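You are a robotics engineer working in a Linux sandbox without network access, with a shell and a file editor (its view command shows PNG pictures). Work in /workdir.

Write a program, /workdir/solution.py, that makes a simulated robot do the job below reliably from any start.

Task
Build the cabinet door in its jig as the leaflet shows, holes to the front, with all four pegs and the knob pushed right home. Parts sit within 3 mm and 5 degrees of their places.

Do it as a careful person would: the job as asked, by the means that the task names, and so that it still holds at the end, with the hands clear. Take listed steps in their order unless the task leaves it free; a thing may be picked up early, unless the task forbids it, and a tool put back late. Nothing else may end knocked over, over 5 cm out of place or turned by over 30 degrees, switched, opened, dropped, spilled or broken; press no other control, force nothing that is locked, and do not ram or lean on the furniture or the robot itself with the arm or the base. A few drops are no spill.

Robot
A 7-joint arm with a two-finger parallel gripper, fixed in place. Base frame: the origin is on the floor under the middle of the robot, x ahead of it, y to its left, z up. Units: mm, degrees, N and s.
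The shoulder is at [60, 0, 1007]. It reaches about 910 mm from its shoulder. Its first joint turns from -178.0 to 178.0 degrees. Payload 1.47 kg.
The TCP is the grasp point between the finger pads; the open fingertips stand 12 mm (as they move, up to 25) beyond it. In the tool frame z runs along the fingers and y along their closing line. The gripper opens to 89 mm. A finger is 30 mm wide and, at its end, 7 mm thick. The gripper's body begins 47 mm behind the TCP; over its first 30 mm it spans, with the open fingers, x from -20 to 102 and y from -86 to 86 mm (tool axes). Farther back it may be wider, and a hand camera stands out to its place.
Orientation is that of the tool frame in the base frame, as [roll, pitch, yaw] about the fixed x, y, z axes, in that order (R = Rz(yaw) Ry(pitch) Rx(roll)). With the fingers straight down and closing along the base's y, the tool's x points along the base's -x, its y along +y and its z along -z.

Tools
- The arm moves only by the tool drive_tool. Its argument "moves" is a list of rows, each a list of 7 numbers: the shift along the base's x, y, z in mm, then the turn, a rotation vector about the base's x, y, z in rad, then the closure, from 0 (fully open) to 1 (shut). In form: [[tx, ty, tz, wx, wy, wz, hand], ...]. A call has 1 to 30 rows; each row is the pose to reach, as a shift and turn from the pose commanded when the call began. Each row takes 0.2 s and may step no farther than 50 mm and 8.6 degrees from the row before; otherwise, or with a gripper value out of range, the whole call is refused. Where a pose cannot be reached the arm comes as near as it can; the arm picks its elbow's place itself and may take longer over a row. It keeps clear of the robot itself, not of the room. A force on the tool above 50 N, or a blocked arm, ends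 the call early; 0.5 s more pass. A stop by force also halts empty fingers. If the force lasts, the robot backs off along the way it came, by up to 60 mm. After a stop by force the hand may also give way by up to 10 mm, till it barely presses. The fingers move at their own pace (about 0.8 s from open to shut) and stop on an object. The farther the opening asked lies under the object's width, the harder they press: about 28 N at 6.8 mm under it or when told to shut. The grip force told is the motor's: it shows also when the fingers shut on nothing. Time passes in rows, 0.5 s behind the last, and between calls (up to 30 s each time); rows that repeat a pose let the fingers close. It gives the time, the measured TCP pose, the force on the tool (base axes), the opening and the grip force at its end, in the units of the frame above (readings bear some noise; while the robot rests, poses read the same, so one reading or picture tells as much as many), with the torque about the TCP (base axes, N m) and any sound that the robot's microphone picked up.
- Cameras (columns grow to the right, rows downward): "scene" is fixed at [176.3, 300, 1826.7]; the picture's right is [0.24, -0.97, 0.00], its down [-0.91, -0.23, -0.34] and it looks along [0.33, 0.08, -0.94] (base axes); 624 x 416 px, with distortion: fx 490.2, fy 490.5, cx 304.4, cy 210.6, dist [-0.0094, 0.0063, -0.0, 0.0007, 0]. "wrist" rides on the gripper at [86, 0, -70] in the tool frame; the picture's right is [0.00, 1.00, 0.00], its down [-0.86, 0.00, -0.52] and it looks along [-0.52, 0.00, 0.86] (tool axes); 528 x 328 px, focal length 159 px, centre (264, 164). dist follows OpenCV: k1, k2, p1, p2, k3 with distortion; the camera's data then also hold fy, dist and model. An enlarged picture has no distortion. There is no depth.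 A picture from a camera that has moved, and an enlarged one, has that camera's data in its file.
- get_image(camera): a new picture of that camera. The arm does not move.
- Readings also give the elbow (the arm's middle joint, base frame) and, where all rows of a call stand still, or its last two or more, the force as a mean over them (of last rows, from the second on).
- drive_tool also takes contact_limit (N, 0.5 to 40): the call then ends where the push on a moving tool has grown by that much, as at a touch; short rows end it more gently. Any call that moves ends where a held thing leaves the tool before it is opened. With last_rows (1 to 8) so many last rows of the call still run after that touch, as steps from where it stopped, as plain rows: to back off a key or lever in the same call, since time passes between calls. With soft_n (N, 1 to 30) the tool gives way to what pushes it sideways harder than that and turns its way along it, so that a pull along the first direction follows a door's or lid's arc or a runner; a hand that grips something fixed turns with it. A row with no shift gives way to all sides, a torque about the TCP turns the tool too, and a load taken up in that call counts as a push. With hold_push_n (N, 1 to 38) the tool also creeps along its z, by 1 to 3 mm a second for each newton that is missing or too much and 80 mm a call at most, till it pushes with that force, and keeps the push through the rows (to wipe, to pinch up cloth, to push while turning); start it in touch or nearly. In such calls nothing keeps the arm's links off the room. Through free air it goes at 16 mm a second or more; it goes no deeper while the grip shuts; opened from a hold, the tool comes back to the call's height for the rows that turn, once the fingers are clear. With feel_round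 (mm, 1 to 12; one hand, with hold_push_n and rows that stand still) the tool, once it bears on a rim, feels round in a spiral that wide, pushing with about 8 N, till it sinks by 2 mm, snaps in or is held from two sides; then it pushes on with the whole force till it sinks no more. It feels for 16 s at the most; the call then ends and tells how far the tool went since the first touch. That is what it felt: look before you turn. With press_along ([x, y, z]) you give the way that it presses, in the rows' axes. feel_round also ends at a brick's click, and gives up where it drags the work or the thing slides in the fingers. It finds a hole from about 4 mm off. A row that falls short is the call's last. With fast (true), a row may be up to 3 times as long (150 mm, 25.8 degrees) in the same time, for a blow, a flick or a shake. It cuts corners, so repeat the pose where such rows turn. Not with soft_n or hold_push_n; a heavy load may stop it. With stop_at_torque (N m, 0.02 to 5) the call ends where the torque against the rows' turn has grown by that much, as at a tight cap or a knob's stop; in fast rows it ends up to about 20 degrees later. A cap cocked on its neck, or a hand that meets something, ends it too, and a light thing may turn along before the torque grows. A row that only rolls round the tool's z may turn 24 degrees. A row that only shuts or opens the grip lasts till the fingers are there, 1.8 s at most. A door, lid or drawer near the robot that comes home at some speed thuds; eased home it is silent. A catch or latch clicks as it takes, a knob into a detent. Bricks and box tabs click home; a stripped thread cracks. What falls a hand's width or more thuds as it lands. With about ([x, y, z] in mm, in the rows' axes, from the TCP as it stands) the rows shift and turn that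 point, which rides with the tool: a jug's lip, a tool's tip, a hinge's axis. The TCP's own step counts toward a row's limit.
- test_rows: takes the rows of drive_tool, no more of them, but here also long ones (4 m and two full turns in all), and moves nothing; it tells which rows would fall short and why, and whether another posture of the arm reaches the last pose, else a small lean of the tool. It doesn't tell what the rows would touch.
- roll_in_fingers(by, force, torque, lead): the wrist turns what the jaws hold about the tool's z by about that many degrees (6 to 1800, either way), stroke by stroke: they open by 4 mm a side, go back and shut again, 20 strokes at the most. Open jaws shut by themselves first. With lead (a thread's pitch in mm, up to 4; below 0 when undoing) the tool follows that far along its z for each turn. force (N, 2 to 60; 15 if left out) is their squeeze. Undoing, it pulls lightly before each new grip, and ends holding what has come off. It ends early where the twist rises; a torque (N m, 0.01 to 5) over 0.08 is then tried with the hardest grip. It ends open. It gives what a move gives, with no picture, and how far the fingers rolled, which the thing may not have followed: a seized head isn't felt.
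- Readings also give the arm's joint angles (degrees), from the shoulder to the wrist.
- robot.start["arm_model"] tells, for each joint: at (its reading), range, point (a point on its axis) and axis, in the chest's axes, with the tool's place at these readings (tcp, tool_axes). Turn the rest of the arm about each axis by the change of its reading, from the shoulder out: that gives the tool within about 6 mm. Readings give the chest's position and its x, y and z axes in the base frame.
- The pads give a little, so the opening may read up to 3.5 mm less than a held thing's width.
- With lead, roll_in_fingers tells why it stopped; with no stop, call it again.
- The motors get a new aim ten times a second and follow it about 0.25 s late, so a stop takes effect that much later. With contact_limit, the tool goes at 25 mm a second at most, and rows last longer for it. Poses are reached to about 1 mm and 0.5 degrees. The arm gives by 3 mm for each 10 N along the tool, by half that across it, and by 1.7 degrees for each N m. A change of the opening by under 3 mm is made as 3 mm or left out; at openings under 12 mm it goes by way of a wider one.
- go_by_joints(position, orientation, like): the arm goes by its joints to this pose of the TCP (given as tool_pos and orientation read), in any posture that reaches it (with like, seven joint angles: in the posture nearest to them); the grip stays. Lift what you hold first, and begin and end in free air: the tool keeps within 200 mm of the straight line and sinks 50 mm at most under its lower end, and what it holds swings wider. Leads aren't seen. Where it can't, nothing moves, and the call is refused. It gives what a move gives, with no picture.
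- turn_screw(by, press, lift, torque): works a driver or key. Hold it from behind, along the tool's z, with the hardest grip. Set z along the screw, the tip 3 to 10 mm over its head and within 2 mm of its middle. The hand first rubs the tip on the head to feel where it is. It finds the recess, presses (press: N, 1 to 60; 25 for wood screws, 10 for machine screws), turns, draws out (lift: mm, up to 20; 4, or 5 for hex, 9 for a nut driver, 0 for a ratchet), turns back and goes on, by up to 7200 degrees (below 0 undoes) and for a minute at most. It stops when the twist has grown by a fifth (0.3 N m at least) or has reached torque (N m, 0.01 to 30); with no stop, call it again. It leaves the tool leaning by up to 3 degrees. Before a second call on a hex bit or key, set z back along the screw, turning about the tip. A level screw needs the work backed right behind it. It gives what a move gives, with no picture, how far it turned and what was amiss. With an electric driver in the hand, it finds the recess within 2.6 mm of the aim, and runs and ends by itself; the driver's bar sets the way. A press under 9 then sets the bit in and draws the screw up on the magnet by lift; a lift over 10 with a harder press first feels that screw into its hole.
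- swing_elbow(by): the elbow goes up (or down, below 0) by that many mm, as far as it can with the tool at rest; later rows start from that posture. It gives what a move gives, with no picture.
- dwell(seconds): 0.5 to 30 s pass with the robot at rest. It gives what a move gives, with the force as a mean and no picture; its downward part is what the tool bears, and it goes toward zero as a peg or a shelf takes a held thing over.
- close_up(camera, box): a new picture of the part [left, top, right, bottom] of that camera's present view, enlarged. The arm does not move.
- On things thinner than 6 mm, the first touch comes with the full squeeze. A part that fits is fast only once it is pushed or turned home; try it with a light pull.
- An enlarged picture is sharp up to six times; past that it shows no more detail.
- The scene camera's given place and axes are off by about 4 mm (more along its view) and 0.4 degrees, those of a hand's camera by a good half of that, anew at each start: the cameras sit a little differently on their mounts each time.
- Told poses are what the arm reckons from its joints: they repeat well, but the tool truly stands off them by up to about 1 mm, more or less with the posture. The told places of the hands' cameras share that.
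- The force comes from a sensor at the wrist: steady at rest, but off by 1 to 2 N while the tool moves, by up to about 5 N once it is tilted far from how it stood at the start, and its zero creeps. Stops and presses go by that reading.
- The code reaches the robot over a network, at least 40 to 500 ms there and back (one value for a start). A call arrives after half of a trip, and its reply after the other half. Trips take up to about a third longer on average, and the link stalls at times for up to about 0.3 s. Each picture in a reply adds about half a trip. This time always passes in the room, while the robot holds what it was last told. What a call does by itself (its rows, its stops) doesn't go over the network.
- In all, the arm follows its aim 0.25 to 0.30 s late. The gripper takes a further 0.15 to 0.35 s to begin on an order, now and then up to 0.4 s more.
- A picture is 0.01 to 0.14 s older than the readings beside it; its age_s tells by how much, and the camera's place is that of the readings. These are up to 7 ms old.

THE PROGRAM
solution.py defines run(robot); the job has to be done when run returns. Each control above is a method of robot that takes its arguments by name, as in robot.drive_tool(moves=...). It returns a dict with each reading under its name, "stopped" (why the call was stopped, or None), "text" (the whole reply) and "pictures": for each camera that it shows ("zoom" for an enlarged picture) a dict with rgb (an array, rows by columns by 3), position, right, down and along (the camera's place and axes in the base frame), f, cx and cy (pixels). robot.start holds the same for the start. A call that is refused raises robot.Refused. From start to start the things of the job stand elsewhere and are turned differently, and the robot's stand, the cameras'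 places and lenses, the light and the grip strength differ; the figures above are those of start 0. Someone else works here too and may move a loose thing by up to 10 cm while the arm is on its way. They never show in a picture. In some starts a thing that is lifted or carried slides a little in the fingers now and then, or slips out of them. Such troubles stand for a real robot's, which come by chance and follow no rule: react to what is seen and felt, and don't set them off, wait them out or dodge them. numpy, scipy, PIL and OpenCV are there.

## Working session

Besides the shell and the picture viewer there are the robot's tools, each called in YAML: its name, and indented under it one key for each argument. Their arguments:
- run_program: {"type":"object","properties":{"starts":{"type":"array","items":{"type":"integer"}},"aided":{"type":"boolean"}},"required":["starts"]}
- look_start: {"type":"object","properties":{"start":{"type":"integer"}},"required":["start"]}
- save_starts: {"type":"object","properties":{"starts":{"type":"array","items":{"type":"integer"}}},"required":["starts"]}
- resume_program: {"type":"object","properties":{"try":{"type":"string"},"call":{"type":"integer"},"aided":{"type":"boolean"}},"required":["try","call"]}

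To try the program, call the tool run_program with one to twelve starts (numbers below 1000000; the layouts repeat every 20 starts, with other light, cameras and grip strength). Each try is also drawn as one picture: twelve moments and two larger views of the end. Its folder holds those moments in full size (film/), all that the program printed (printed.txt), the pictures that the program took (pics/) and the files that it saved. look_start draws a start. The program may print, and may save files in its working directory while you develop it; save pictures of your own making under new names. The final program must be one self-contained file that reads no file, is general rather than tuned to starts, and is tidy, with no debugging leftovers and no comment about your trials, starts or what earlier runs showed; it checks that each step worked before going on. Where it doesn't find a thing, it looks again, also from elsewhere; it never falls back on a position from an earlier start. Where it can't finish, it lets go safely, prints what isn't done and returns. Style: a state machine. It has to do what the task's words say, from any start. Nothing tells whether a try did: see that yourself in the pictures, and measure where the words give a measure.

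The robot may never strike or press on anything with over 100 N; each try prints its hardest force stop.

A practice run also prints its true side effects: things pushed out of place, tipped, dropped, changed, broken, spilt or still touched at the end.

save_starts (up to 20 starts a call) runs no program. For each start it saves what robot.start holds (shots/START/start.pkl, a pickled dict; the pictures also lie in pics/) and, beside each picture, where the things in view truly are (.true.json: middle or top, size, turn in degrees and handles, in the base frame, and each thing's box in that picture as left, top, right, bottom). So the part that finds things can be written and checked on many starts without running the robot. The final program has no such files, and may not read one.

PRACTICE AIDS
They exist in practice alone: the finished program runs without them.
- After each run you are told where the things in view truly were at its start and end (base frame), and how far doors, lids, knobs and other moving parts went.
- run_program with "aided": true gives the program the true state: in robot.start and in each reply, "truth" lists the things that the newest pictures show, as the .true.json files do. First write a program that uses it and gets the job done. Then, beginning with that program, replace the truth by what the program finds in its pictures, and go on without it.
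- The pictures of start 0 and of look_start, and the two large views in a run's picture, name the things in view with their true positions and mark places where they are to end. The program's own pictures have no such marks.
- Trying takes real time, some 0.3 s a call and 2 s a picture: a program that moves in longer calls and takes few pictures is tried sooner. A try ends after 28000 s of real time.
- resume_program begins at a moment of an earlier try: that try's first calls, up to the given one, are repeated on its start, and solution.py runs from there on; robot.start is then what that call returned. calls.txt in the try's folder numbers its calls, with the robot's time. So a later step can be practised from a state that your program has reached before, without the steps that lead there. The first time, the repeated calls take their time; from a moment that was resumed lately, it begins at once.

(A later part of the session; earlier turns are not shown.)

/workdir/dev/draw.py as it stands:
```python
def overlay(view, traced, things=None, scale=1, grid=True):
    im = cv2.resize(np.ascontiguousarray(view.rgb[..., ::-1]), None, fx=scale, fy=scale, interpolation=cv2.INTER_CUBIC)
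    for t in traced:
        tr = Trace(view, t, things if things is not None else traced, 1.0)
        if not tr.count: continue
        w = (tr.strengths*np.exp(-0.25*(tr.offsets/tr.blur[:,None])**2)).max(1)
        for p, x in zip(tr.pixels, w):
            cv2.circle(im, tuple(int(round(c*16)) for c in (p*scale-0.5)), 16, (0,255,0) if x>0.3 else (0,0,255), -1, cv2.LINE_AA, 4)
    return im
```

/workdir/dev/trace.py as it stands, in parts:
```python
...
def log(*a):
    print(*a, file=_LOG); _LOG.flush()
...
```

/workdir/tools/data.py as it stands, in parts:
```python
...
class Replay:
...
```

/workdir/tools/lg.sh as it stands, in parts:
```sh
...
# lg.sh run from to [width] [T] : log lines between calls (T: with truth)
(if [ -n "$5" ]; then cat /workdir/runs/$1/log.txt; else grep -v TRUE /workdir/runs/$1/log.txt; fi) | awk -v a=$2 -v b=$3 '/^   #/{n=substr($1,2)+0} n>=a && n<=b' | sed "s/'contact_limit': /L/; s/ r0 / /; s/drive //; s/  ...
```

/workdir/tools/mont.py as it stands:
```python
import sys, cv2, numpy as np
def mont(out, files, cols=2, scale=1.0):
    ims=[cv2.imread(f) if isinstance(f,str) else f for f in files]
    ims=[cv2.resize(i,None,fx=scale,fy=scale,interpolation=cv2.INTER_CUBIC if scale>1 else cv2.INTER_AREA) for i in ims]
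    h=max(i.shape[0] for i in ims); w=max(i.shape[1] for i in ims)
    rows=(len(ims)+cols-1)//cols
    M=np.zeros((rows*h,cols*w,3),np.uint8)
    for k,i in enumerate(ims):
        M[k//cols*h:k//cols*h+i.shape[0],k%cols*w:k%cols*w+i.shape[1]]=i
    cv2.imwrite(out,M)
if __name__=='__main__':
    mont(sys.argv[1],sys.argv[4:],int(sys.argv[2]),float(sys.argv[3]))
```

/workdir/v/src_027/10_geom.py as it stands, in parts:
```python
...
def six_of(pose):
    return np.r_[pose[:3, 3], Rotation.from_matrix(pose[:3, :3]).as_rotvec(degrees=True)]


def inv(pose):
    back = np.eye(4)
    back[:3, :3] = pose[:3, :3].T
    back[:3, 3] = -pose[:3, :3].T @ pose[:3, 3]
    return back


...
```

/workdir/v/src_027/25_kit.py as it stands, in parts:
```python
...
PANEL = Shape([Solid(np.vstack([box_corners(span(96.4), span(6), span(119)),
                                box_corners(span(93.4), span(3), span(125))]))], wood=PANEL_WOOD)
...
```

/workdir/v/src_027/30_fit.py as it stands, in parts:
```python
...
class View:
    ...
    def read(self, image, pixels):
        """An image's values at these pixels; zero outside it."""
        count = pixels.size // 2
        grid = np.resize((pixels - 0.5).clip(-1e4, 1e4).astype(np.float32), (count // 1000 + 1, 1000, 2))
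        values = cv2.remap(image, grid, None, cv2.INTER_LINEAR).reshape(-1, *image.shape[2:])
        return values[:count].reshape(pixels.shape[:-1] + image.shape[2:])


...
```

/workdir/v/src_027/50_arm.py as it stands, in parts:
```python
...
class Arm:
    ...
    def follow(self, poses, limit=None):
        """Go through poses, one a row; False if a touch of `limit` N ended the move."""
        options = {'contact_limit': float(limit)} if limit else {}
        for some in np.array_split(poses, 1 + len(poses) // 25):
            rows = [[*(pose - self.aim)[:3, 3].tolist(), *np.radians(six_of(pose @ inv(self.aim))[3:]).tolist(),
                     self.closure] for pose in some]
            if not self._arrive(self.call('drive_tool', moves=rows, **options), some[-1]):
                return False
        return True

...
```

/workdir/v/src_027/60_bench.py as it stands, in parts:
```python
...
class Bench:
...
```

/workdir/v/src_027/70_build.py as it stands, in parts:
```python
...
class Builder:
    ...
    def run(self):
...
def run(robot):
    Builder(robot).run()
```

```bash
cd /workdir && grep -n "TROUBLE" runs/027_start117/log.txt runs/027_start122/log.txt; awk '/== approach knob cpu/{p=1} p' runs/027_start117/log.txt | sed "s/'contact_limit': /L/; s/ r0 / /; s/drive //; s/  */ /g; s/\[ /[/g; s/ \]/]/g; s/stopped in row/row/; s/; the commanded pose is now.*//" | cut -c1-170 | head -110
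```

```text
runs/027_start117/log.txt:224:!! TROUBLE the part has left the fingers
runs/027_start117/log.txt:770:!! TROUBLE the knob is not seen in the fingers
runs/027_start117/log.txt:780:!! TROUBLE the knob is not seen in the fingers
runs/027_start122/log.txt:243:!! TROUBLE a pose is out of reach
runs/027_start122/log.txt:244:!! TROUBLE a pose is out of reach
== approach knob cpu 174 
 #448 t777 n2 [-1.4 -14.9 25.] -> [56.6 -61. 309.4] F [-1 0 2] gap 23.9 
 #449 t780 n11 [329.5 -118.9 -219.6] r32 -> [385.7 -179.7 90.2] F [0 -1 0] gap 23.9 
 #450 t782 swing -> [385.2 -179.5 89.3] F [0 -1 0] gap 23.9 [40 30 -30 107 2 41 158]
 M051 confirm True 61/ 60 KNOB at [408.1 -160.9 11.6] d [-1.3 -0.6 1.1] [-0.3 -2.1 0.3] err [-0.5 -0. 0.6]
== grasp knob cpu 178 grip w28 c15 gap 38 [0.04 0. -1.] perch
 #452 t784 n1 [0. 0. 0.] -> [385.5 -179.4 90.4] F [0 -1 0] gap 38.0 
 #453 t786 n3 [13.6 -4.2 3.3] r13 -> [399.2 -183.8 93.1] F [0 0 0] gap 38.0 
 #454 t789 n3 [2.2 0.1 -60.] {L8.0} -> [401.4 -183.1 32.8] F [0 0 1] gap 38.0 
 #455 t790 n1 [0. 0. 0.] -> [401.4 -183.1 33.] F [0 0 1] gap 27.6 
 #456 t792 n2 [-0. 0. 35.] {L38.0} -> [401.4 -183.5 68.] F [-1 0 0] gap 27.6 
 TRUE wooden knob [408.6 -159.4 47.] y50 t73
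== carry knob cpu 178 
 #457 t793 n2 [-0. 0. 25.] -> [400.9 -183.7 93.1] F [0 0 0] gap 27.6 
 TRUE wooden knob [408.6 -159.4 72.] y50 t73
 #458 t794 n4 [-117.8 65.4 7.8] -> [283.8 -118.6 101.1] F [0 -1 1] gap 27.6 
 TRUE wooden knob [291.3 -94.2 80.] y50 t73
 #459 t796 n3 [6.9 -0.8 -0.] r16 -> [290.1 -119. 100.9] F [0 0 0] gap 27.6 
 TRUE wooden knob [289.9 -94.2 80.] y60 t73
 #460 t798 n5 [-190.3 -14.5 8.6] -> [99.9 -133.7 109.4] F [0 0 1] gap 27.6 
 TRUE wooden knob [99.7 -108.8 88.] y60 t73
 #461 t799 n4 [0. 0. -50.] -> [100. -132.9 59.8] F [0 0 0] gap 27.6 
 TRUE wooden knob [99.7 -107.4 38.] y60 t73
 TRUE wooden knob [100.4 -108.1 38.] y60 t73
 M052 sight 0.51 KNOB at [99.7 -108.8 38.5] d [-0.3 0.6 -0.1] [0.2 -0. 0.] err [-0.7 -0.7 0.5] host [0.1 0.7 0.6 0.4 -0. 0.] proud 27.5
== fit knob cpu 178 
 #464 t801 n1 [0.4 -0.2 -20.2] {L6.0} -> [100.6 -133.3 38.9] F [0 0 0] gap 27.6 
 TRUE wooden knob [100.4 -108.1 17.] y60 t73
 TRUE wooden knob [100.4 -108.1 18.] y60 t73
 M053 sight 0.56 KNOB at [100.4 -108.8 18.1] d [0.1 0.4 0.6] [0.2 -0. -0.] err [0. -0.7 0.1] host [0. 0.7 0.8 0.4 -0. 0.] proud 6.9
 #467 t802 n1 [-0.1 -0.3 0.] {L6.0} -> [100.5 -133.7 39.4] F [0 0 1] gap 27.6 
 #468 t804 n6 [0. 0. -7.7] {L5.0} -> [100.5 -133.3 32.6] F [1 -1 3] gap 27.6 
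 TRUE wooden knob [100.4 -108.1 11.] y60 t73
== release knob cpu 178 
 #469 t805 n1 [0. 0. 0.] -> [100.5 -133.1 31.6] F [0 0 1] gap 43.2 
 TRUE wooden knob [100.4 -108.1 11.] y61 t73
 #470 t806 n4 [0. -0.4 60.] -> [100. -135. 91.5] F [0 0 1] gap 43.2 
== approach knob cpu 178 
 #471 t808 n2 [-0.2 -4.4 -4.4] r12 -> [99.6 -138.7 87.4] F [0 0 1] gap 43.2 
 M054 confirm True 58/ 58 KNOB at [100.4 -108.9 11.6] d [0.3 0.5 0.7] [0.4 -0.2 -0.3] err [0. -0.8 0.6]
== grasp knob cpu 179 grip w28 c13 gap 44 [0. 0.22 -0.98] HOME
 #473 t809 n1 [0. 0. 0.] -> [99.8 -138.4 87.4] F [-1 0 1] gap 43.2 
 #474 t810 n1 [0.1 -0.1 0.4] r1 -> [99.8 -138.7 87.3] F [0 0 1] gap 43.2 
 #475 t813 n3 [0.2 13.3 -58.5] {L8.0} -> [100.9 -125.8 29.] F [-1 0 1] gap 43.2 
 #476 t814 n7 [0. 0. -6.] {L4.0} -> [100.6 -124.9 26.4] F [-1 0 2] gap 43.2 row 6: touch 
 #477 t815 n1 [0. 0. 2.] -> [100.5 -124.8 28.5] F [-1 0 1] gap 43.2 
 #478 t816 n1 [0. 0. 0.] -> [100.6 -124.9 28.4] F [-1 0 1] gap 27.6 
 TRUE wooden knob [100.4 -108.1 11.] y62 t73
 #479 t818 n2 [-0. -0. 35.] {L38.0} -> [100.2 -124.9 63.3] F [0 0 1] gap 27.6 
 TRUE wooden knob [100.4 -108.1 46.] y62 t73
== carry knob cpu 179 
 #480 t820 n1 [-0. -0. 25.] -> [100.3 -125.7 88.7] F [0 0 1] gap 27.6 
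 TRUE wooden knob [100.4 -109.5 71.] y62 t73
 #481 t821 n4 [-30.2 17. 144.9] r17 -> [70.5 -108.4 233.6] F [-1 0 2] gap 27.6 
 TRUE wooden knob [70.7 -89.7 217.] y22 t86
 TRUE wooden knob [70. -90.4 217.] y22 t86
 M055 sight 0.27 KNOB at [70.3 -87.5 216.1] d [-0.2 -0. -6.4] [-6.6 0. -0.] err [-0.4 2.2 -0.9] host [-1.1 -0.9 0.3 0.1 0. 0.] proud 68.4
!! TROUBLE the knob is not seen in the fingers
== recover knob cpu 179 
== carry knob cpu 179 
 #484 t823 n2 [0. 0. 25.] -> [70.2 -108.1 258.2] F [-1 0 2] gap 27.6 
 TRUE wooden knob [70. -89. 242.] y22 t86
 #485 t824 n4 [29.7 -18.3 -153.3] r18 -> [100.2 -126.1 104.9] F [-1 0 1] gap 27.6 
 TRUE wooden knob [100.4 -116.6 83.] y69 t66
 #486 t826 n4 [-0.1 -0.1 -49.9] -> [99.7 -126.7 55.2] F [0 0 1] gap 27.6 
 TRUE wooden knob [99.6 -117.3 33.] y69 t66
 M056 sight 0.32 KNOB at [99.5 -115.4 32.1] d [-0.4 -5.2 -6.2] [0.9 -0. 0.] err [-0.2 1.9 -0.9] host [-0.3 0.4 -0. 0.5 0. -0.] proud 22.1
!! TROUBLE the knob is not seen in the fingers
== recover knob cpu 180 
== carry knob cpu 180 
 #489 t827 n2 [0. 0. 50.] -> [99.6 -127.3 105.1] F [0 0 1] gap 27.6 
 TRUE wooden knob [100.4 -118. 83.] y69 t66
 #490 t828 n1 [0.1 -15. -0.] -> [99.7 -141.7 105.] F [-1 0 1] gap 27.6 
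 TRUE wooden knob [99.6 -132.9 83.] y68 t66
 #491 t829 n4 [0.1 0. -50.] -> [100.3 -142. 55.] F [0 0 1] gap 27.6 
 TRUE wooden knob [99.6 -132.9 33.] y68 t66
 TRUE wooden knob [99.6 -132.9 32.] y68 t66
 M057 sight 0.39 KNOB at [99.9 -132.5 33.2] d [-0.4 -7.1 -4.8] [0.4 -0. 0.] err [0.3 0.3 0.2] host [-0.2 0.5 -0.3 0.5 0. -0.] proud 23.7
== fit knob cpu 180 
 #494 t831 n1 [0.1 7.5 -16.7] {L6.0} -> [99.8 -133.8 37.8] F [0 0 1] gap 27.6 
 TRUE wooden knob [99.6 -124.4 16.] y68 t66
 M058 sight 0.51 KNOB at [99.7 -125.7 16.6] d [0.2 -1.4 0.6] [-6.2 0. -0.] err [0. -1.4 0.6] host [-0. 0.5 0.3 0.4 0. -0.] proud 6.1
 #497 t832 n2 [0.1 -0.9 -0.6] r6 {L6.0} -> [99.9 -134.8 37.8] F [-1 0 1] gap 27.6 
 TRUE wooden knob [99.6 -123. 17.] y63 t72
 TRUE wooden knob [100.3 -123.7 16.] y63 t72
 M059 sight 0.50 KNOB at [100.4 -124.7 17.1] d [0.6 -0.2 -0.6] [-0. -0. 0.] err [0. -1. 1.1] host [0.1 0.6 0.9 0.4 -0. -0.] proud 5.9
 #500 t833 n1 [-0.5 0.3 0.] {L6.0} -> [100. -134.2 37.7] F [-1 0 2] gap 27.6 
 #501 t835 n5 [-0. 0. -6.2] {L5.0} -> [99.5 -134.5 32.] F [-1 0 2] gap 27.6 
 TRUE wooden knob [99.6 -123. 11.] y63 t72
== release knob cpu 180 
 #502 t836 n1 [0. 0. 0.] -> [99.5 -134.5 32.] F [-1 0 1] gap 43.2 
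 TRUE wooden knob [99.6 -123. 11.] y62 t73
 #503 t838 n5 [0. -19.1 56.9] -> [99.5 -153.9 88.2] F [-1 0 1] gap 43.2 
== approach knob cpu 180 
 #504 t840 n4 [0.4 27. 25.4] r27 -> [100.8 -126.1 113.4] F [0 0 0] gap 43.2 
 #505 t840 n2 [-0.1 -0.1 -24.9] -> [100.3 -127.1 88.8] F [0 0 0] gap 43.2 
 M060 confirm True 60/ 60 KNOB at [99.4 -123.5 11.6] d [-0.7 1. 0.7] [0.7 -0.6 0.1] err [-0.3 -0.6 0.6]
== grasp knob cpu 181 grip w28 c10 gap 44 [0.01 -0.14 -0.99] HOME
 #507 t842 n1 [0. 0. 0.] -> [100.3 -127.2 89.1] F [0 -1 0] gap 43.2 
 #508 t842 n1 [-1.5 0.1 0.7] r1 -> [99.1 -126.6 89.9] F [0 -1 0] gap 43.2 
 #509 t846 n3 [0.6 -8.3 -59.4] {L8.0} -> [98.8 -136.2 30.1] F [0 0 0] gap 43.2 
 #510 t847 n1 [0. 0. 0.] -> [98.8 -136. 30.4] F [0 0 0] gap 27.6 
 TRUE wooden knob [98.9 -123.7 11.] y66 t73
 #511 t849 n2 [0. 0. 35.] {L38.0} -> [98.8 -135.2 65.6] F [0 -1 0] gap 27.6 
 TRUE wooden knob [98.9 -122.2 46.] y66 t73
== carry knob cpu 181 
 #512 t850 n2 [0. 0. 25.] -> [99. -135.2 90.] F [0 0 0] gap 27.6 
 TRUE wooden knob [98.9 -122.2 71.] y66 t73
 #513 t852 n4 [-29.2 31.7 146.2] r17 -> [69.6 -103.8 236.3] F [-1 0 1] gap 27.6 
 TRUE wooden knob [70. -86.1 222.] y2 t90
```

```bash
cd /workdir && python3 tools/mont.py /tmp/a.png 1 1 runs/027_start117/m055.jpg runs/027_start117/m056.jpg && cat src/30_fit.py
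```

```text
# ---------------------------------------------------------------------------
# Measuring: fitting shapes to the edges in pictures
# ---------------------------------------------------------------------------

def doubt(mm, degrees, pivot=np.eye(4)):
    """The doubt about a pose: standard deviations along and about the axes of a pivot on it."""
    axes, lever = pivot[:3, :3], np.cross(pivot[:3, 3], pivot[:3, :3].T).T
    return np.block([[axes * mm, np.radians(lever * degrees)], [0 * axes, axes * degrees]])


class Mount:
    """What is learnt about a camera: how it sits off its told pose, and the tints that it gives to the bench."""

    def __init__(self, sees_arm):
        self.pose, self.grey, self.sees_arm = np.eye(4), np.zeros(3), sees_arm


class View:
    """A picture with its camera, and the hand as it stood then."""

    def __init__(self, picture, mount, hand=None):
        self.rgb = np.asarray(picture['rgb'])
        self.image = 100 * np.log(cv2.GaussianBlur(self.rgb.astype(np.float32), (0, 0), 0.7) + 25)
        self.told = frame(picture['right'], picture['down'], picture['along'], picture['position'])
        self.mount, self.hand = mount, hand
        self.focal = np.array([picture['f'], picture.get('fy', picture['f'])])
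        self.centre = np.array([picture['cx'], picture['cy']])
        self.size = np.array(self.rgb.shape[1::-1])
        slope = np.linalg.norm(np.gradient(cv2.blur(self.image, (1, 7))[::4], axis=1), axis=2)
        self.grain = max(0.4, float(np.median(slope)))

    @property
    def pose(self):
        return self.told @ self.mount.pose

    def tints(self):
        """The warmth, the redness and the brightness of each pixel."""
        smooth = cv2.GaussianBlur(self.rgb.astype(np.float32), (0, 0), 1.2)
        return 100 * np.log(smooth + 5) @ np.float32([[1, 1.2, 0], [0, -2, 0], [-1, 0.8, 1]])

    def veil(self):
        """One where the white arm is in the picture."""
        warmth, _, brightness = np.moveaxis(self.tints - self.mount.grey, 2, 0)
        white = np.uint8((warmth < 14) & (brightness > 22) & self.mount.sees_arm)
        return cv2.dilate(cv2.erode(white, np.ones((15, 15))), np.ones((21, 21)))

    def learn_grey(self):
        """Take the cooler half of the picture for the bench."""
        tints = self.tints.reshape(-1, 3)
        self.mount.grey = np.median(tints[tints[:, 0] < np.median(tints[:, 0])], axis=0)

    def likeness(self, wood):
        """How much each pixel looks like a kind of wood, from 0 to 1."""
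        tints = (self.tints - self.mount.grey)[..., :2]
        beyond = np.abs(tints - tints.clip(*wood.T)) / [6, 2.5]
        return (1 - beyond.max(axis=2)).clip(0, 1).astype(np.float32)

    def project(self, points):
        """Pixels (counted from the picture's corner) and depths of points."""
        local = apply(inv(self.pose), points)
        depth = np.maximum(local[..., 2], 1e-3)
        return local[..., :2] / depth[..., None] * self.focal + self.centre, depth

    def shows(self, points, things, border=6):
        pixels, depth = self.project(points)
        seen = (depth > 15) & np.all((pixels > border) & (pixels < self.size - border), axis=1)
        seen &= self.read(self.veil, pixels) == 0
        for thing in [*things, self.hand]:
            if seen.any():
                seen[seen] = thing.entry(self.pose[:3, 3], points[seen]) == 1
        return seen

    def read(self, image, pixels):
        """An image's values at these pixels; zero outside it."""
        count = pixels.size // 2
        grid = np.resize((pixels - 0.5).clip(-1e4, 1e4).astype(np.float32), (count // 1000 + 1, 1000, 2))
        values = cv2.remap(image, grid, None, cv2.INTER_LINEAR).reshape(-1, *image.shape[2:])
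        return values[:count].reshape(pixels.shape[:-1] + image.shape[2:])


class Trace:
    """The edges that a view shows within `reach` mm across each visible edge of a thing."""

    PEAKS = 6

    def __init__(self, view, thing, things, reach):
        self.view, self.thing = view, thing
        eye = apply(inv(thing.pose), view.pose[:3, 3])
        spacing = np.clip(5 * np.linalg.norm(eye) / view.focal[0], thing.shape.radius / 100, 8)
        marks, ways = thing.shape.marks(spacing, eye)
        seen = view.shows(apply(thing.pose, marks), [thing] + [t for t in things if t is not thing])
        self.marks, ways = marks[seen], ways[seen]
        self.count = len(self.marks)
        if not self.count:
            return
        self.pixels, depth = view.project(apply(thing.pose, self.marks))
        along = unit(view.project(apply(thing.pose, self.marks + 0.1 * ways))[0] - self.pixels)
        self.across = along[:, ::-1] * [1, -1]
        self.scale = view.focal[0] / depth                   # pixels a mm
        self.blur = np.hypot(0.45, 0.1 * self.scale)         # pixels by which a true edge may be off
        self._find_peaks(along, np.clip(reach * self.scale, 3, 110))

    def _find_peaks(self, along, reach):
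        steps = np.arange(-int(reach.max()) - 3, int(reach.max()) + 4)
        lines = self.pixels[:, None] + steps[:, None] * self.across[:, None]
        profile = np.mean([self.view.read(self.view.image, lines + k * along[:, None])
                           for k in (-3, -1.5, 0, 1.5, 3)], axis=0)
        slope = np.linalg.norm(np.gradient(profile, axis=1), axis=2)
        usable = (np.abs(steps) <= reach[:, None]) & np.all((lines > 4) & (lines < self.view.size - 4), axis=2)
        peaks = slope * (slope == ndimage.maximum_filter1d(slope, 5, axis=1)) * usable
        best = np.argsort(-peaks, axis=1)[:, :self.PEAKS]
        rows = np.arange(self.count)[:, None]
        left, top, right = (slope[rows, (best + k).clip(0, len(steps) - 1)] for k in (-1, 0, 1))
        self.offsets = steps[best] + np.clip(0.5 * (right - left) / (2 * top - left - right + 1e-6), -0.5, 0.5)
        contrast = peaks[rows, best] / self.view.grain
        self.strengths = np.clip(np.log(contrast / 2 + 1e-6) / 2, 0, 1) ** 0.7

    def misses(self):
        """How far each edge found lies from where the present poses put it, in pixels."""
        pixels = self.view.project(apply(self.thing.pose, self.marks))[0]
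        return self.offsets - np.sum((pixels - self.pixels) * self.across, axis=1)[:, None]

    def slopes(self, unknown):
        """How the edges move in the picture as a thing or a mount is nudged."""
        relative = inv(self.view.pose) @ self.thing.pose
        local = apply(relative, self.marks)
        pull = np.column_stack([self.across, -np.sum(self.across * local[:, :2], axis=1) / local[:, 2]])
        pull *= self.scale[:, None]
        if unknown is self.view.mount:
            return -np.hstack([pull, np.radians(np.cross(local, pull))])
        pull = pull @ relative[:3, :3]
        return np.hstack([pull, np.radians(np.cross(self.marks, pull))]) * (unknown is self.thing)


class Fit:
    """The edges of some things in some views, as a linear problem in the unknown poses.

    `doubts` gives the doubt about each unknown."""

    def __init__(self, views, traced, things, doubts, reach):
        self.doubts, self.support, self.share = doubts, 0.0, 0.0
        traces = [Trace(view, thing, things, reach) for view in views for thing in traced]
        traces = [trace for trace in traces if trace.count]
        self.count = sum(trace.count for trace in traces)
        if not self.count:
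            return
        self.misses = np.vstack([trace.misses() for trace in traces])
        self.strengths = np.vstack([trace.strengths for trace in traces])
        self.scale = np.concatenate([trace.scale for trace in traces])
        self.blur = np.concatenate([trace.blur for trace in traces])
        self.foremost = np.concatenate([np.full(trace.count, trace.thing is traced[0]) for trace in traces])
        self.slopes = np.vstack([np.hstack([trace.slopes(unknown) @ spread
                                            for unknown, spread in doubts.items()]) for trace in traces])

    def _match(self, guesses, slack):
        """For each guess and mark: the weight and the miss of the edge that suits it best."""
        width = np.hypot(self.blur, slack * self.scale)
        moved = guesses @ self.slopes.T
        weights = self.strengths * np.exp(-0.25 * ((self.misses - moved[..., None]) / width[:, None]) ** 2)
        return weights.max(axis=2), self.misses[np.arange(self.count), weights.argmax(axis=2)], width

    def settle(self, guesses, slacks, prior):
        """Draw each guess to the edges near it; return the best one."""
        for slack in slacks:
            weights, misses, width = self._match(guesses, slack)
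            weighted = (self.slopes * (0.25 * weights / width ** 2)[..., None]).transpose(0, 2, 1)
            normal = weighted @ self.slopes + np.eye(len(prior))
            guesses = np.linalg.solve(normal, weighted @ misses[..., None] + prior[:, None])[..., 0]
        weights = self._match(guesses, 0)[0]
        best = np.argmax(weights.sum(axis=1) - 0.5 * np.sum((guesses - prior) ** 2, axis=1))
        told = self.slopes / self.blur[:, None]
        least = linalg.eigvalsh(told.T * weights[best] @ told + 0.5 * np.eye(len(prior)),
                                told.T @ told + np.eye(len(prior)))[0]
        self.support = (2 * weights[best].mean() + least) / 3
        self.share = weights[best] @ self.foremost / (self.foremost.sum() + 1)
        self.covariance = np.linalg.inv(normal[best])
        return guesses[best]

    def _sift(self, start, strays, slack):
        """Settle a guess and the most promising of some that stray from it."""
        guesses = np.vstack([start, start + strays])
        scores = np.concatenate([self._match(some, slack)[0].sum(axis=1) for some in np.array_split(guesses, 20)])
        chosen = guesses[np.r_[0, np.argsort(-scores)[:2 + len(strays) // 50]]]
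        return self.settle(chosen, slack * np.array([1.5, 1, 1, 0.7, 0.5, 0.35, 0.2, 0.1, 0, 0]), 0 * start)

    def search(self, slack):
        """The best of many guesses: from all over the range of doubt, then from along the first unknown's axes."""
        axes = np.eye(self.slopes.shape[1])
        best = self._sift(0 * axes[0], np.random.default_rng(0).normal(size=(600, len(axes))), slack)
        return self._sift(best, np.kron(np.linspace(-4.5, 4.5, 36)[:, None], axes[:3]), slack / 6)

    def adopt(self, guess):
        for (unknown, spread), six in zip(self.doubts.items(), guess.reshape(-1, 6)):
            unknown.pose = unknown.pose @ nudge(spread @ six)


def measure(views, traced, things, doubts, reach):
    """Move the unknowns till the traced things fit the views; `things` may hide them.

    Returns the last fit, whose `support` is the share of the edges that were found."""
    done = np.zeros(6 * len(doubts))
    for stage, width in enumerate([reach, min(reach, 2.5), 1.0]):
        fit = Fit(views, traced, things, doubts, width)
        if fit.count < 8:
            break
        if stage == 0:
            guess = fit.search(reach / 8)
        else:
            guess = fit.settle(0 * done[None], width * np.array([0.2, 0.1, 0.05, 0, 0]), -done)
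        fit.adopt(guess)
        done += guess
    return fit
```

View /tmp/a.png

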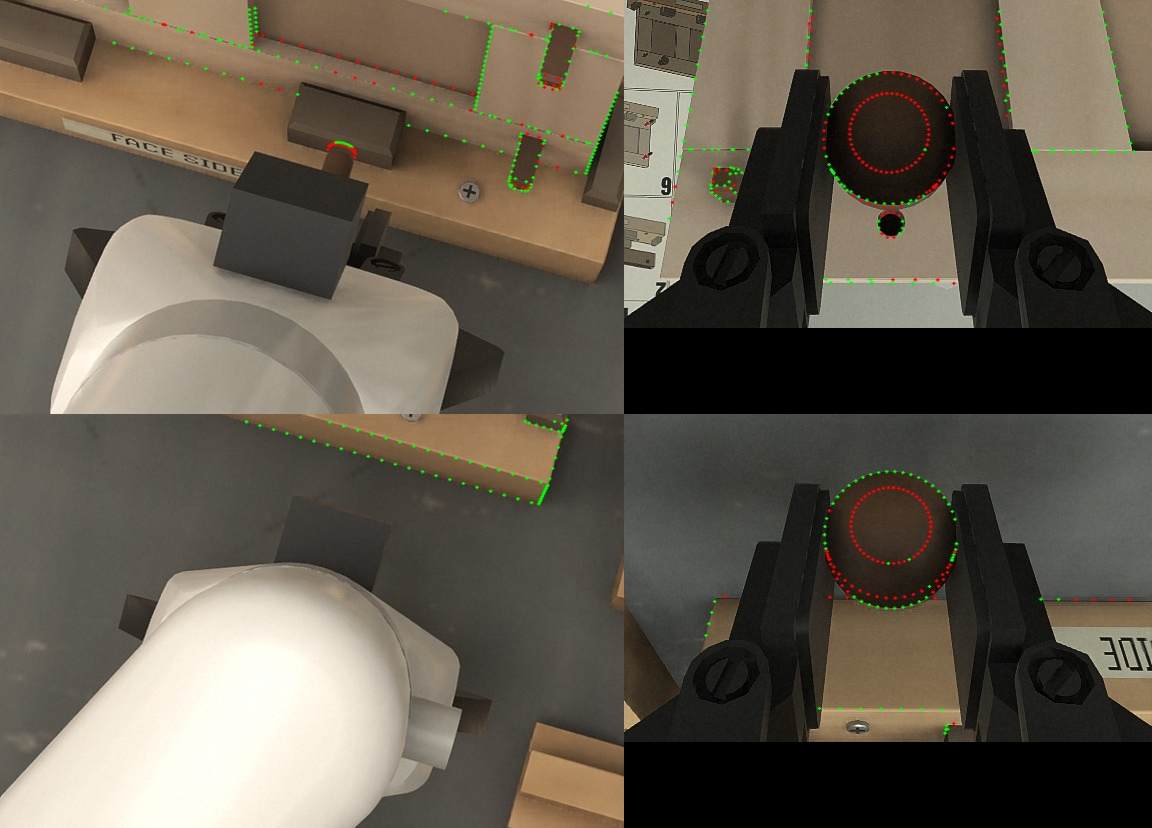

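```bash
cd /workdir && sed -n 222,250p runs/027_start122/log.txt | sed "s/'contact_limit': /L/; s/ r0 / /; s/drive //; s/  */ /g" | cut -c1-260; cat src/32_spot.py; cat tools/data.py
```

```text
 M020 sight 0.65 PANEL at [-64.5 -0.3 293.1] d [ 0.2 -0.7 -0. ] [ 0.1 -0.1 -0. ] err [-0.2 -0.4 0.1] host [-1.2 -0.4 1.3 -0.1 0. -0. ] proud 152.3
 #146 t236 n1 [-0.3 0.6 0. ] {L6.0} -> [-65.1 0.5 334.2] F [0 0 0] gap 5.9 
 TRUE door panel [-65. 0.8 294. ] y-0 t90
 #147 t240 n21 [ 0. 0. -31.4] {L5.0} -> [-65.2 0.8 302.3] F [ 0 0 -1] gap 5.9 
 TRUE door panel [-65. 0.8 262. ] y-0 t90
 #148 t245 n21 [ 0. 0. -31.4] {L5.0} -> [-65. 1. 271.3] F [0 0 0] gap 5.9 
 TRUE door panel [-65. 0.8 231. ] y-0 t90
 #149 t250 n21 [ 0. 0. -31.4] {L5.0} -> [-65.5 0.3 240. ] F [0 0 0] gap 5.9 
 TRUE door panel [-65. 0.8 199. ] y-0 t90
 #150 t255 n21 [ -0. -0. -31.4] {L5.0} -> [-65.6 0.1 208.6] F [ 0 0 -1] gap 5.9 
 TRUE door panel [-65. 0.8 168. ] y-0 t90
 #151 t260 n20 [ 0. -0. -29.9] {L5.0} -> [-65.3 0.8 180.1] F [0 0 2] gap 5.9 
 TRUE door panel [-65. 0.8 140. ] y-0 t90
== release left panel cpu 52 
 #152 t261 n1 [0. 0. 0.] -> [-65.6 0.4 178.5] F [0 0 0] gap 22.0 
 TRUE door panel [-65. 0.8 139. ] y-0 t90
 #153 t262 n5 [-0.6 0.2 60. ] -> [-65.7 0.7 238.3] F [0 0 0] gap 22.0 
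== check left panel cpu 52 
 M021 sight 0.51 PANEL at [-64.9 0.3 142.2] d [0.1 0.3 1.4] [-0.2 0.1 0.1] ERR [ 0.1 -0.6 3.2] host [-1.2 0.1 0.2 -0. -0. 0. ] proud 2.5
== press left panel cpu 53 
 #157 t265 n1 [0. 0. 0.] -> [-65.9 0.5 238.7] F [0 0 0] gap 0.0 
!! TROUBLE a pose is out of reach
!! TROUBLE a pose is out of reach
== recover left panel cpu 53 
 #158 t267 n1 [0. 0. 0.] -> [-65.9 0.5 238.7] F [0 0 0] gap 12.9 
 #159 t270 n3 [-0.5 0.1 50. ] {L25.0} -> [-65.9 0.5 288.5] F [0 0 0] gap 12.9 
== check left panel cpu 53 
 M022 sight 0.61 PANEL at [-65. 0.2 140.3] d [-0.1 -0. -1.9] [-0. -0.1 0.1] err [-0. -0.6 1.3] host [-1.3 -0. 0.4 -0.1 -0. 0. ] proud 0.4
== approach right panel cpu 54 
# ---------------------------------------------------------------------------
# Searching: where a shape lies, by a swarm of guesses that climb to what the views show
# ---------------------------------------------------------------------------

BEARINGS = 12
LEEWAYS = (4, 2, 1)     # pixels by which an edge may be missed, from the first guesses to the last
CHANCE = np.random.default_rng(0)


def patch(pose, x, y):
    """A level area on which things may lie."""
    return Thing(Shape([box(x, y, [-300, 0])]), pose)


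def resting(shape, pose):
    """The pose raised or lowered till the shape lies on the plane z = 0."""
    return shift(z=-apply(pose, shape.corners)[:, 2].min()) @ pose


def nudges(shifts, turns):
    poses = np.tile(np.eye(4), (len(turns), 1, 1))
    poses[:, :3, 3], poses[:, :3, :3] = shifts, Rotation.from_rotvec(turns, degrees=True).as_matrix()
    return poses


@functools.lru_cache(maxsize=36)
def edge_maps(view, leeway):
    """For each of some bearings: how clear, in percent, an edge of that bearing runs within `leeway` pixels."""
    slopes = np.stack(np.gradient(view.image, axis=(1, 0)), axis=-1)
    xx, xy, yy = (cv2.GaussianBlur(np.sum(slopes[..., a] * slopes[..., b], axis=2), (0, 0), 0.8)
                  for a, b in ((0, 0), (0, 1), (1, 1)))
    contrast = np.sqrt(np.hypot(xx - yy, 2 * xy)) / view.grain
    clear = np.clip(np.log(contrast / 2.5 + 1e-6) / 1.5, 0, 1) * (contrast >= 1.1 * cv2.blur(contrast, (5, 5)))
    twice = np.arctan2(-2 * xy, yy - xx)
    disc = cv2.getStructuringElement(cv2.MORPH_ELLIPSE, (2 * leeway + 1,) * 2)
    maps = [clear * np.cos(twice - 2 * np.pi * k / BEARINGS).clip(0) ** 4 for k in range(BEARINGS)]
    return np.uint8([100 * cv2.GaussianBlur(cv2.dilate(one, disc), (0, 0), 0.9 * leeway) + 0.5 for one in maps])


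class Evidence:
    """A view, made ready to be asked about many points at once."""

    def __init__(self, view, wood, things):
        self.view, self.likeness = view, view.likeness(wood)
        cells = np.stack(np.meshgrid(*(np.arange(1.5, size + 2, 3) for size in view.size)), axis=-1)
        rays = np.dstack([(cells - view.centre) / view.focal, np.ones(cells.shape[:2])]).reshape(-1, 3)
        ends = apply(view.pose, 2000 * rays)
        depths = 2000 * np.min([thing.entry(view.pose[:3, 3], ends) for thing in [*things, view.hand]], axis=0)
        depths = np.kron(depths.reshape(cells.shape[:2]), np.ones((3, 3)))
        self.depths = np.pad(depths[3:view.size[1] - 3, 3:view.size[0] - 3], 3) * (1 - view.veil)

    def locate(self, points):
        """The cells of points (x, y, z first, in the camera's axes), and whether no known thing hides them."""
        depths = np.maximum(points[2], 1)
        cells = tuple((points[k] / depths * self.view.focal[k] + self.view.centre[k])
                      .clip(0, self.view.size[k] - 1).astype(int) for k in (1, 0))
        return cells, depths < self.depths[cells]


class Swarm:
    """Looks for a shape in some views, among known things."""

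    def __init__(self, views, shape, things):
        self.views, self.shape, self.things = views, shape, things
        self.evidence = [Evidence(view, shape.wood, things) for view in views]
        odds = np.cumsum(shape.lengths ** 0.6 * np.minimum(1, 8 * shape.lengths / shape.radius) * shape.crease)
        edge = np.searchsorted(odds, np.linspace(0.005, 0.995, 80) * odds[-1])
        self.marks, self.ways = spread_along(shape.edges, np.bincount(edge, minlength=len(odds)))
        self.sides = shape.sides[edge]
        inner = (self.marks - 2.5 * unit(self.sides.sum(axis=1)))[self.sides.any(axis=(1, 2))]
        self.inner = np.vstack([inner[::2], inner[1::6] / 2])

    def colour(self, poses, points):
        """For each pose: how well the points suit the wood, and the share of them that is in sight."""
        like = seen = 0
        for evidence in self.evidence:
            cells, shown = evidence.locate(self._local(evidence, poses, points, 1))
            like, seen = like + evidence.likeness[cells] * shown, seen + shown
        unseen = 0.02 * len(points) * (len(self.views) - 0.9)
        return np.array([(like.sum(axis=1) / (seen.sum(axis=1) + unseen)) ** 2, np.mean(seen > 0, axis=1)])

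    def outline(self, poses, leeway):
        """For each pose: the share of the shape's edges that are found."""
        found = seen = 0
        for evidence in self.evidence:
            eyes = np.einsum('nij,ni->nj', poses[:, :3, :3], evidence.view.pose[:3, 3] - poses[:, :3, 3])
            facing = [eyes @ side.T >= np.sum(side * self.marks, axis=1) for side in self.sides.transpose(1, 0, 2)]
            points, ways = (self._local(evidence, poses, *some) for some in ((self.marks, 1), (self.ways, 0)))
            cells, shown = evidence.locate(points * (1 - 3 / np.maximum(points[2], 5)))
            shown &= facing[0] | facing[1]
            runs = ways[:2] * points[2] - points[:2] * ways[2]
            bearings = np.round(np.arctan2(runs[1], runs[0]) * BEARINGS / np.pi).astype(int) % BEARINGS
            found += np.sum(edge_maps(evidence.view, leeway)[(bearings, *cells)] * shown, axis=1, dtype=float)
            seen += shown.sum(axis=1)
        return found / 100 / (seen + 3 * len(self.evidence))

    @staticmethod
    def _local(evidence, poses, points, weight):
        relative = np.float32(inv(evidence.view.pose) @ poses)[:, :3].transpose(1, 0, 2)
        return relative @ np.float32(np.column_stack([points, np.full(len(points), weight)]).T)

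    def rate(self, poses, leeway):
        return self.colour(poses, self.inner).prod(axis=0) * (0.05 * leeway + self.outline(poses, leeway))

    def scatter(self, rests, area, height=0.0):
        """Guesses on an area in these rests; with a height, also guesses above it and in any attitude."""
        count = 30000
        rests = np.array([resting(self.shape, rest) for rest in rests])
        which = CHANCE.integers(len(rests), size=10 * count)
        places = CHANCE.uniform(area.shape.low, area.shape.high, (len(which), 3))
        places[:, 2] = rests[which, 2, 3] + CHANCE.exponential(height, len(which)) * (CHANCE.random(len(which)) < 0.7)
        places = apply(area.pose, places)
        odds = np.concatenate([self.colour(nudges(some, 0 * some), np.zeros((1, 3)))[0] ** 3 + 1e-9
                               for some in np.array_split(places, 10)])
        chosen = CHANCE.choice(len(places), count, p=odds / odds.sum())
        tumbles = CHANCE.normal(size=(count, 3)) * CHANCE.choice([0, 20, 90], (count, 1)) * bool(height)
        yaws = nudges(-rests[which[chosen], :3, 3], np.outer(CHANCE.uniform(0, 360, count), Z))
        return nudges(places[chosen], tumbles) @ yaws @ rests[which[chosen]]

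    def _distinct(self, poses, scores, count, distance):
        """The best poses that put the shape's corners so far apart."""
        moments = np.einsum('nij,j,nkj->nik', poses[:, :3, :3], self.shape.high - self.shape.low, poses[:, :3, :3])
        middle = (self.shape.corners.mean(axis=0) + self.inner.mean(axis=0)) / 2
        traits = np.hstack([poses[:, :3, 3] + poses[:, :3, :3] @ middle, moments.reshape(-1, 9) / 3])
        kept, order = [], np.argsort(-scores)
        while len(order) and len(kept) < count:
            kept.append(order[0])
            order = order[np.linalg.norm(traits[order] - traits[order[0]], axis=1) > distance]
        return poses[kept]

    def climb(self, poses, free, normal=Z):
        """The best poses near these guesses, the best first; unless `free`, they move only in a plane."""
        odds = np.concatenate([self.colour(some, self.inner).prod(axis=0) for some in np.array_split(poses, 10)])
        poses = poses[np.argsort(-odds)[:3000]]
        scores = self.rate(poses, LEEWAYS[0])
        for leeway, count in zip(LEEWAYS, (80, 36, 16)):
            stride = leeway * np.sqrt(self.shape.radius) / 7
            poses = self._distinct(poses, scores, count, 3 + 1.5 * stride)
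            for _ in range(14):
                steps = stride * CHANCE.normal(size=(len(poses), 12, 6)) * CHANCE.random((len(poses), 12, 6)) ** 2
                steps[:, 0] = 0
                steps[..., 3:] /= self.shape.levers
                steps = np.einsum('nij,nksj->nksi', poses[:, :3, :3], steps.reshape(len(poses), 12, 2, 3))
                bound = steps[:, 8 * free:]
                bound[:] = bound * [[1], [0]] - bound @ np.outer(normal, normal)
                brood = np.repeat(poses, 12, axis=0)
                moves = nudges(*steps.reshape(-1, 2, 3).transpose(1, 0, 2))
                brood[:, :3, :3], brood[:, :3, 3] = moves[:, :3, :3] @ brood[:, :3, :3], (brood + moves)[:, :3, 3]
                scores = self.rate(brood, leeway).reshape(-1, 12)
                poses, scores = brood[12 * np.arange(len(poses)) + scores.argmax(axis=1)], scores.max(axis=1)
        return list(self._distinct(poses, scores, 10, 5))

    def examine(self, pose, level):
        """Measure the shape near a pose, at which it may be known to lie level; return (rating, thing)."""
        thing = Thing(self.shape, pose)
        unsure = doubt(2, 2 / self.shape.levers)
        if level:
            unsure = doubt([2.5, 2.5, 0.7], np.array([50, 50, 200]) / self.shape.radius, inv(turned_like(pose)))
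        support = measure(self.views, [thing], self.things, {thing: unsure}, 5).support
        overlap = thing.clearance(self.things, 0)
        sunk = min(Thing(self.shape, shift(z=-drop) @ thing.pose).clearance(self.things, 0) for drop in (6, 12))
        borne = overlap > -3 and sunk < overlap - 0.5
        return borne * support * self.colour(thing.pose[None], self.inner)[0, 0], thing


import pickle, glob, sys, time
sys.path.insert(0,'/workdir/tools')
from mont import mont
for f in sorted(glob.glob('/workdir/src/*.py'))+['/workdir/dev/draw.py']:
    exec(compile(open(f).read(),f,'exec'))
np.set_printoptions(precision=2,suppress=True,linewidth=160)
def load(s,run='006'):
    return pickle.load(open(f'/workdir/runs/{run}_start{s}/log.pkl','rb'))
STARTS=[1,6,7,8,10,12,14,17]
import json
def pics(run):
    out=[]
    for f in sorted(glob.glob(f'/workdir/runs/{run}/pics/*_zoom.json')):
        j=json.load(open(f)); j['rgb']=cv2.imread(f[:-4]+'png')[...,::-1]; out.append(j)
    return out
def record(run):
    out=[]
    for name in sorted(glob.glob(f'/workdir/runs/{run}/rec*.pkl')):
        f=open(name,'rb')
        try:
            while True: out.append(pickle.load(f))
        except EOFError: pass
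    return out
class EndOfRecord(BaseException): pass
class Replay:
    class Refused(Exception): pass
    def __init__(self,run):
        r=record(run); self.start=r[0]; self.calls=r[1:]; self.k=0
    def __getattr__(self,name):
        def f(**a):
            if self.k>=len(self.calls): raise EndOfRecord()
            c,_,reply=self.calls[self.k]; self.k+=1
            assert c==name,(self.k,c,name)
            return reply
        return f
```

```bash
cd /workdir && cat tools/smoke.py; cat > /tmp/r1.py <<'E'
exec(open('/workdir/tools/data.py').read())
NAMES={id(v):k for k,v in list(globals().items()) if isinstance(v,Shape)}
r=Replay(sys.argv[1]); b=Builder(r)
_s=Bench.sightings; n=[0]
def s(self,swarm,poses):
    f=_s(self,swarm,poses)
    if swarm.shape is PANEL and n[0]>=2 and len(swarm.views)>2:
        print(n[0],[(round(a,2),six_of(inv(self.jig.pose)@p.pose).round().astype(int).tolist()) for a,p in sorted(f,key=first,reverse=True)[:4]])
    return f
Bench.sightings=s
_t=Bench.take_stock
def t(self,views):
    n[0]+=1
    if n[0]==2: pickle.dump(0,open('/tmp/x','wb')); globals()['V']=views; cv2.imwrite('/tmp/a.png',np.vstack([np.hstack([cv2.resize(v.rgb[...,::-1],(528,328)) for v in [views[k] for k in ks]]) for ks in ((2,4),(8,10))]))
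    _t(self,views)
    if n[0]==3: raise EndOfRecord
Bench.take_stock=t
try: b.run()
except EndOfRecord: pass
E
OMP_NUM_THREADS=1 python3 /tmp/r1.py 027_start117
```

```text
# run the built solution.py against the first calls of a recorded run
import os,sys,tempfile
exec(open('/workdir/tools/data.py').read())
r=Replay(sys.argv[1] if len(sys.argv)>1 else sorted(glob.glob('/workdir/runs/*/rec1.pkl'))[-1].split('/')[-2]); r.calls=r.calls[:70]
os.chdir(tempfile.mkdtemp()); g={}; exec(compile(open('/workdir/solution.py').read(),'solution.py','exec'),g)
try: g['run'](r)
except (EndOfRecord,AssertionError) as e: print('smoke ok up to call',r.k,repr(e))
carry: the part has left the fingers
2 [(np.float64(0.2), [261, -43, 67, 0, 0, 0]), (np.float64(0.17), [261, -43, 67, -1, 0, 0]), (np.float64(0.0), [261, 25, 69, 0, 0, 0]), (np.float64(0.0), [260, 25, 69, 0, 0, 0])]
2 [(np.float64(0.12), [248, -8, 29, 0, -126, -128]), (np.float64(0.11), [268, -44, 85, 177, 3, -11]), (np.float64(0.0), [249, -8, 24, -1, 126, 127]), (np.float64(0.0), [-7, -22, 156, 13, -101, -11])]
2 [(np.float64(0.14), [-26, -22, 128, 10, -27, -2]), (np.float64(0.13), [10, -25, 117, -164, -4, -21]), (np.float64(0.11), [60, -23, 129, 6, -159, -14]), (np.float64(0.11), [257, -22, 28, 69, -69, -69])]
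3 [(np.float64(0.19), [262, -43, 69, 0, 1, 0]), (np.float64(0.17), [262, -43, 69, 0, 1, 0]), (np.float64(0.0), [262, 25, 68, 3, 0, 1])]
3 [(np.float64(0.41), [261, -42, 69, 0, -180, 6]), (np.float64(0.1), [6, -21, 134, -152, 11, -78]), (np.float64(0.0), [-20, -20, 120, -48, -16, 170]), (np.float64(0.0), [-69, -11, 142, 0, -17, -179])]
3 [(np.float64(0.16), [-38, -8, 149, 128, 3, 122]), (np.float64(0.12), [-42, -27, 138, 9, 22, -2]), (np.float64(0.0), [261, -41, 85, 0, 6, 180]), (np.float64(0.0), [-56, -9, 161, -7, 3, 178])]
```

View /tmp/a.png

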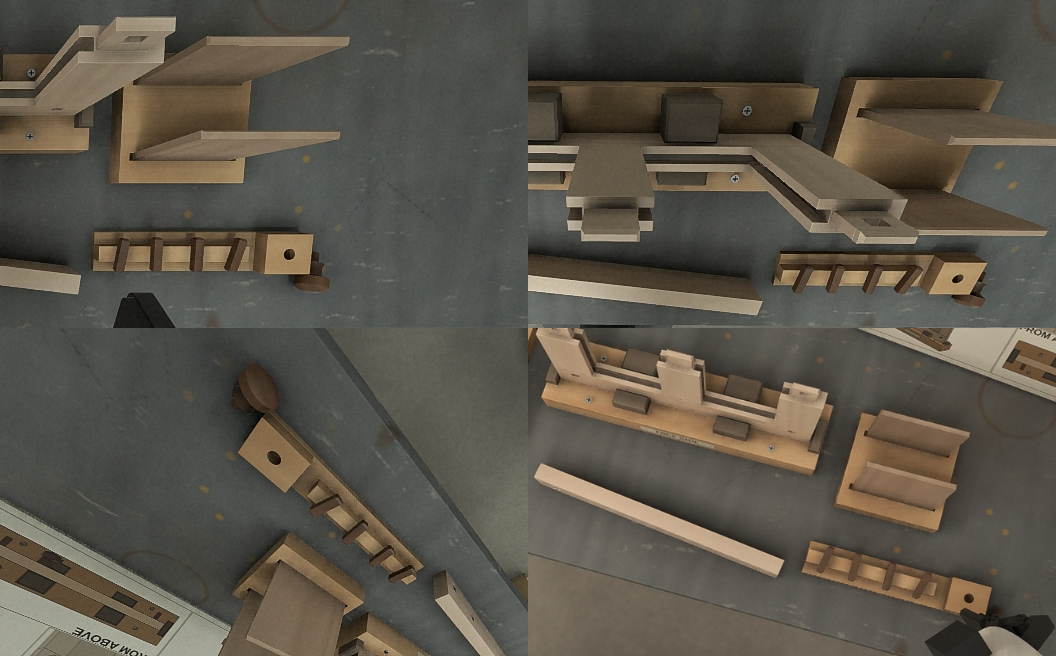

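```bash
cd /workdir && python3 - <<'E'
import glob,re
n=0;carries={}
for f in sorted(glob.glob('runs/0*/log.txt')):
    L=open(f).read().splitlines(); 
    if any('own release' in l for l in L): continue
    st='';k=0
    for i,l in enumerate(L):
        if l.startswith('== '): st=' '.join(l.split('cpu')[0].split()[1:])
        if l.startswith('== grasp'): p=st.split()[-1]; carries[p]=carries.get(p,0)+1; t0=None
        m=re.match(r'   #(\d+) t(\d+).*-> \[([^\]]*)\]',l)
        if m and "38.0" in l: t0=int(m.group(2))
        if m and 'left the tool' in l: print(f.split('/')[1],st,'dt',int(m.group(2))-(t0 or 0),m.group(3).split())
    n+=1
print(n,carries)
E
```

```text
Traceback (most recent call last):
  File "<stdin>", line 12, in <module>
NameError: name 't0' is not defined
```

```bash
cd /workdir && cat > tools/drops.py <<'E'
import glob,re
n=0;carries={}
for f in sorted(glob.glob('runs/0*/log.txt')):
    L=open(f).read().splitlines(); 
    if any('own release' in l for l in L): continue
    st='';k=0;t0=0
    for i,l in enumerate(L):
        if l.startswith('== '): st=' '.join(l.split('cpu')[0].split()[1:])
        if l.startswith('== grasp'): p=st.split()[-1]; carries[p]=carries.get(p,0)+1
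        m=re.match(r'   #(\d+) t(\d+).*-> \[([^\]]*)\]',l)
        if m and 'left the tool' in l: print(f.split('/')[1],st,m.group(3).split())
    n+=1
print(n,carries)
E
python3 tools/drops.py
```

```text
011_start0 fit hinge stile ['0.8', '-49.9', '135.7']
014_start6 grasp hinge stile ['4.8', '-75.8', '84.']
016_start6 carry lower left peg ['-84.2', '-97.8', '203.7']
016_start6 carry upper right peg ['-51.3', '-116.9', '204.8']
017_start14 grasp hinge stile ['-17.3', '-80.9', '83.8']
017_start3 carry hinge stile ['0.', '-49.4', '135.7']
017_start4 carry hinge stile ['13.1', '-84.1', '109.5']
023_start23 carry knob stile ['-3.7', '-72.4', '201.6']
023_start25 carry knob stile ['-4.9', '-65.', '227.1']
023_start25 carry knob stile ['0.6', '-114.3', '340.4']
026_start100 carry left rail ['-127.6', '-50.1', '222.7']
026_start100 carry upper left peg ['-89.8', '-114.2', '210.8']
026_start100 carry knob ['365.9', '-147.5', '118.6']
026_start100 carry knob ['43.6', '-107.6', '235.5']
026_start112 carry knob stile ['0.3', '-50.3', '260.3']
026_start116 carry hinge stile ['-0.8', '-50.4', '118.5']
026_start116 carry knob ['381.', '-120.9', '93.4']
026_start117 carry knob ['4.', '-125.5', '99.4']
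027_start117 carry left panel ['264.3', '-45.3', '279.']
64 {'stile': 88, 'rail': 117, 'panel': 74, 'peg': 132, 'knob': 37}
```

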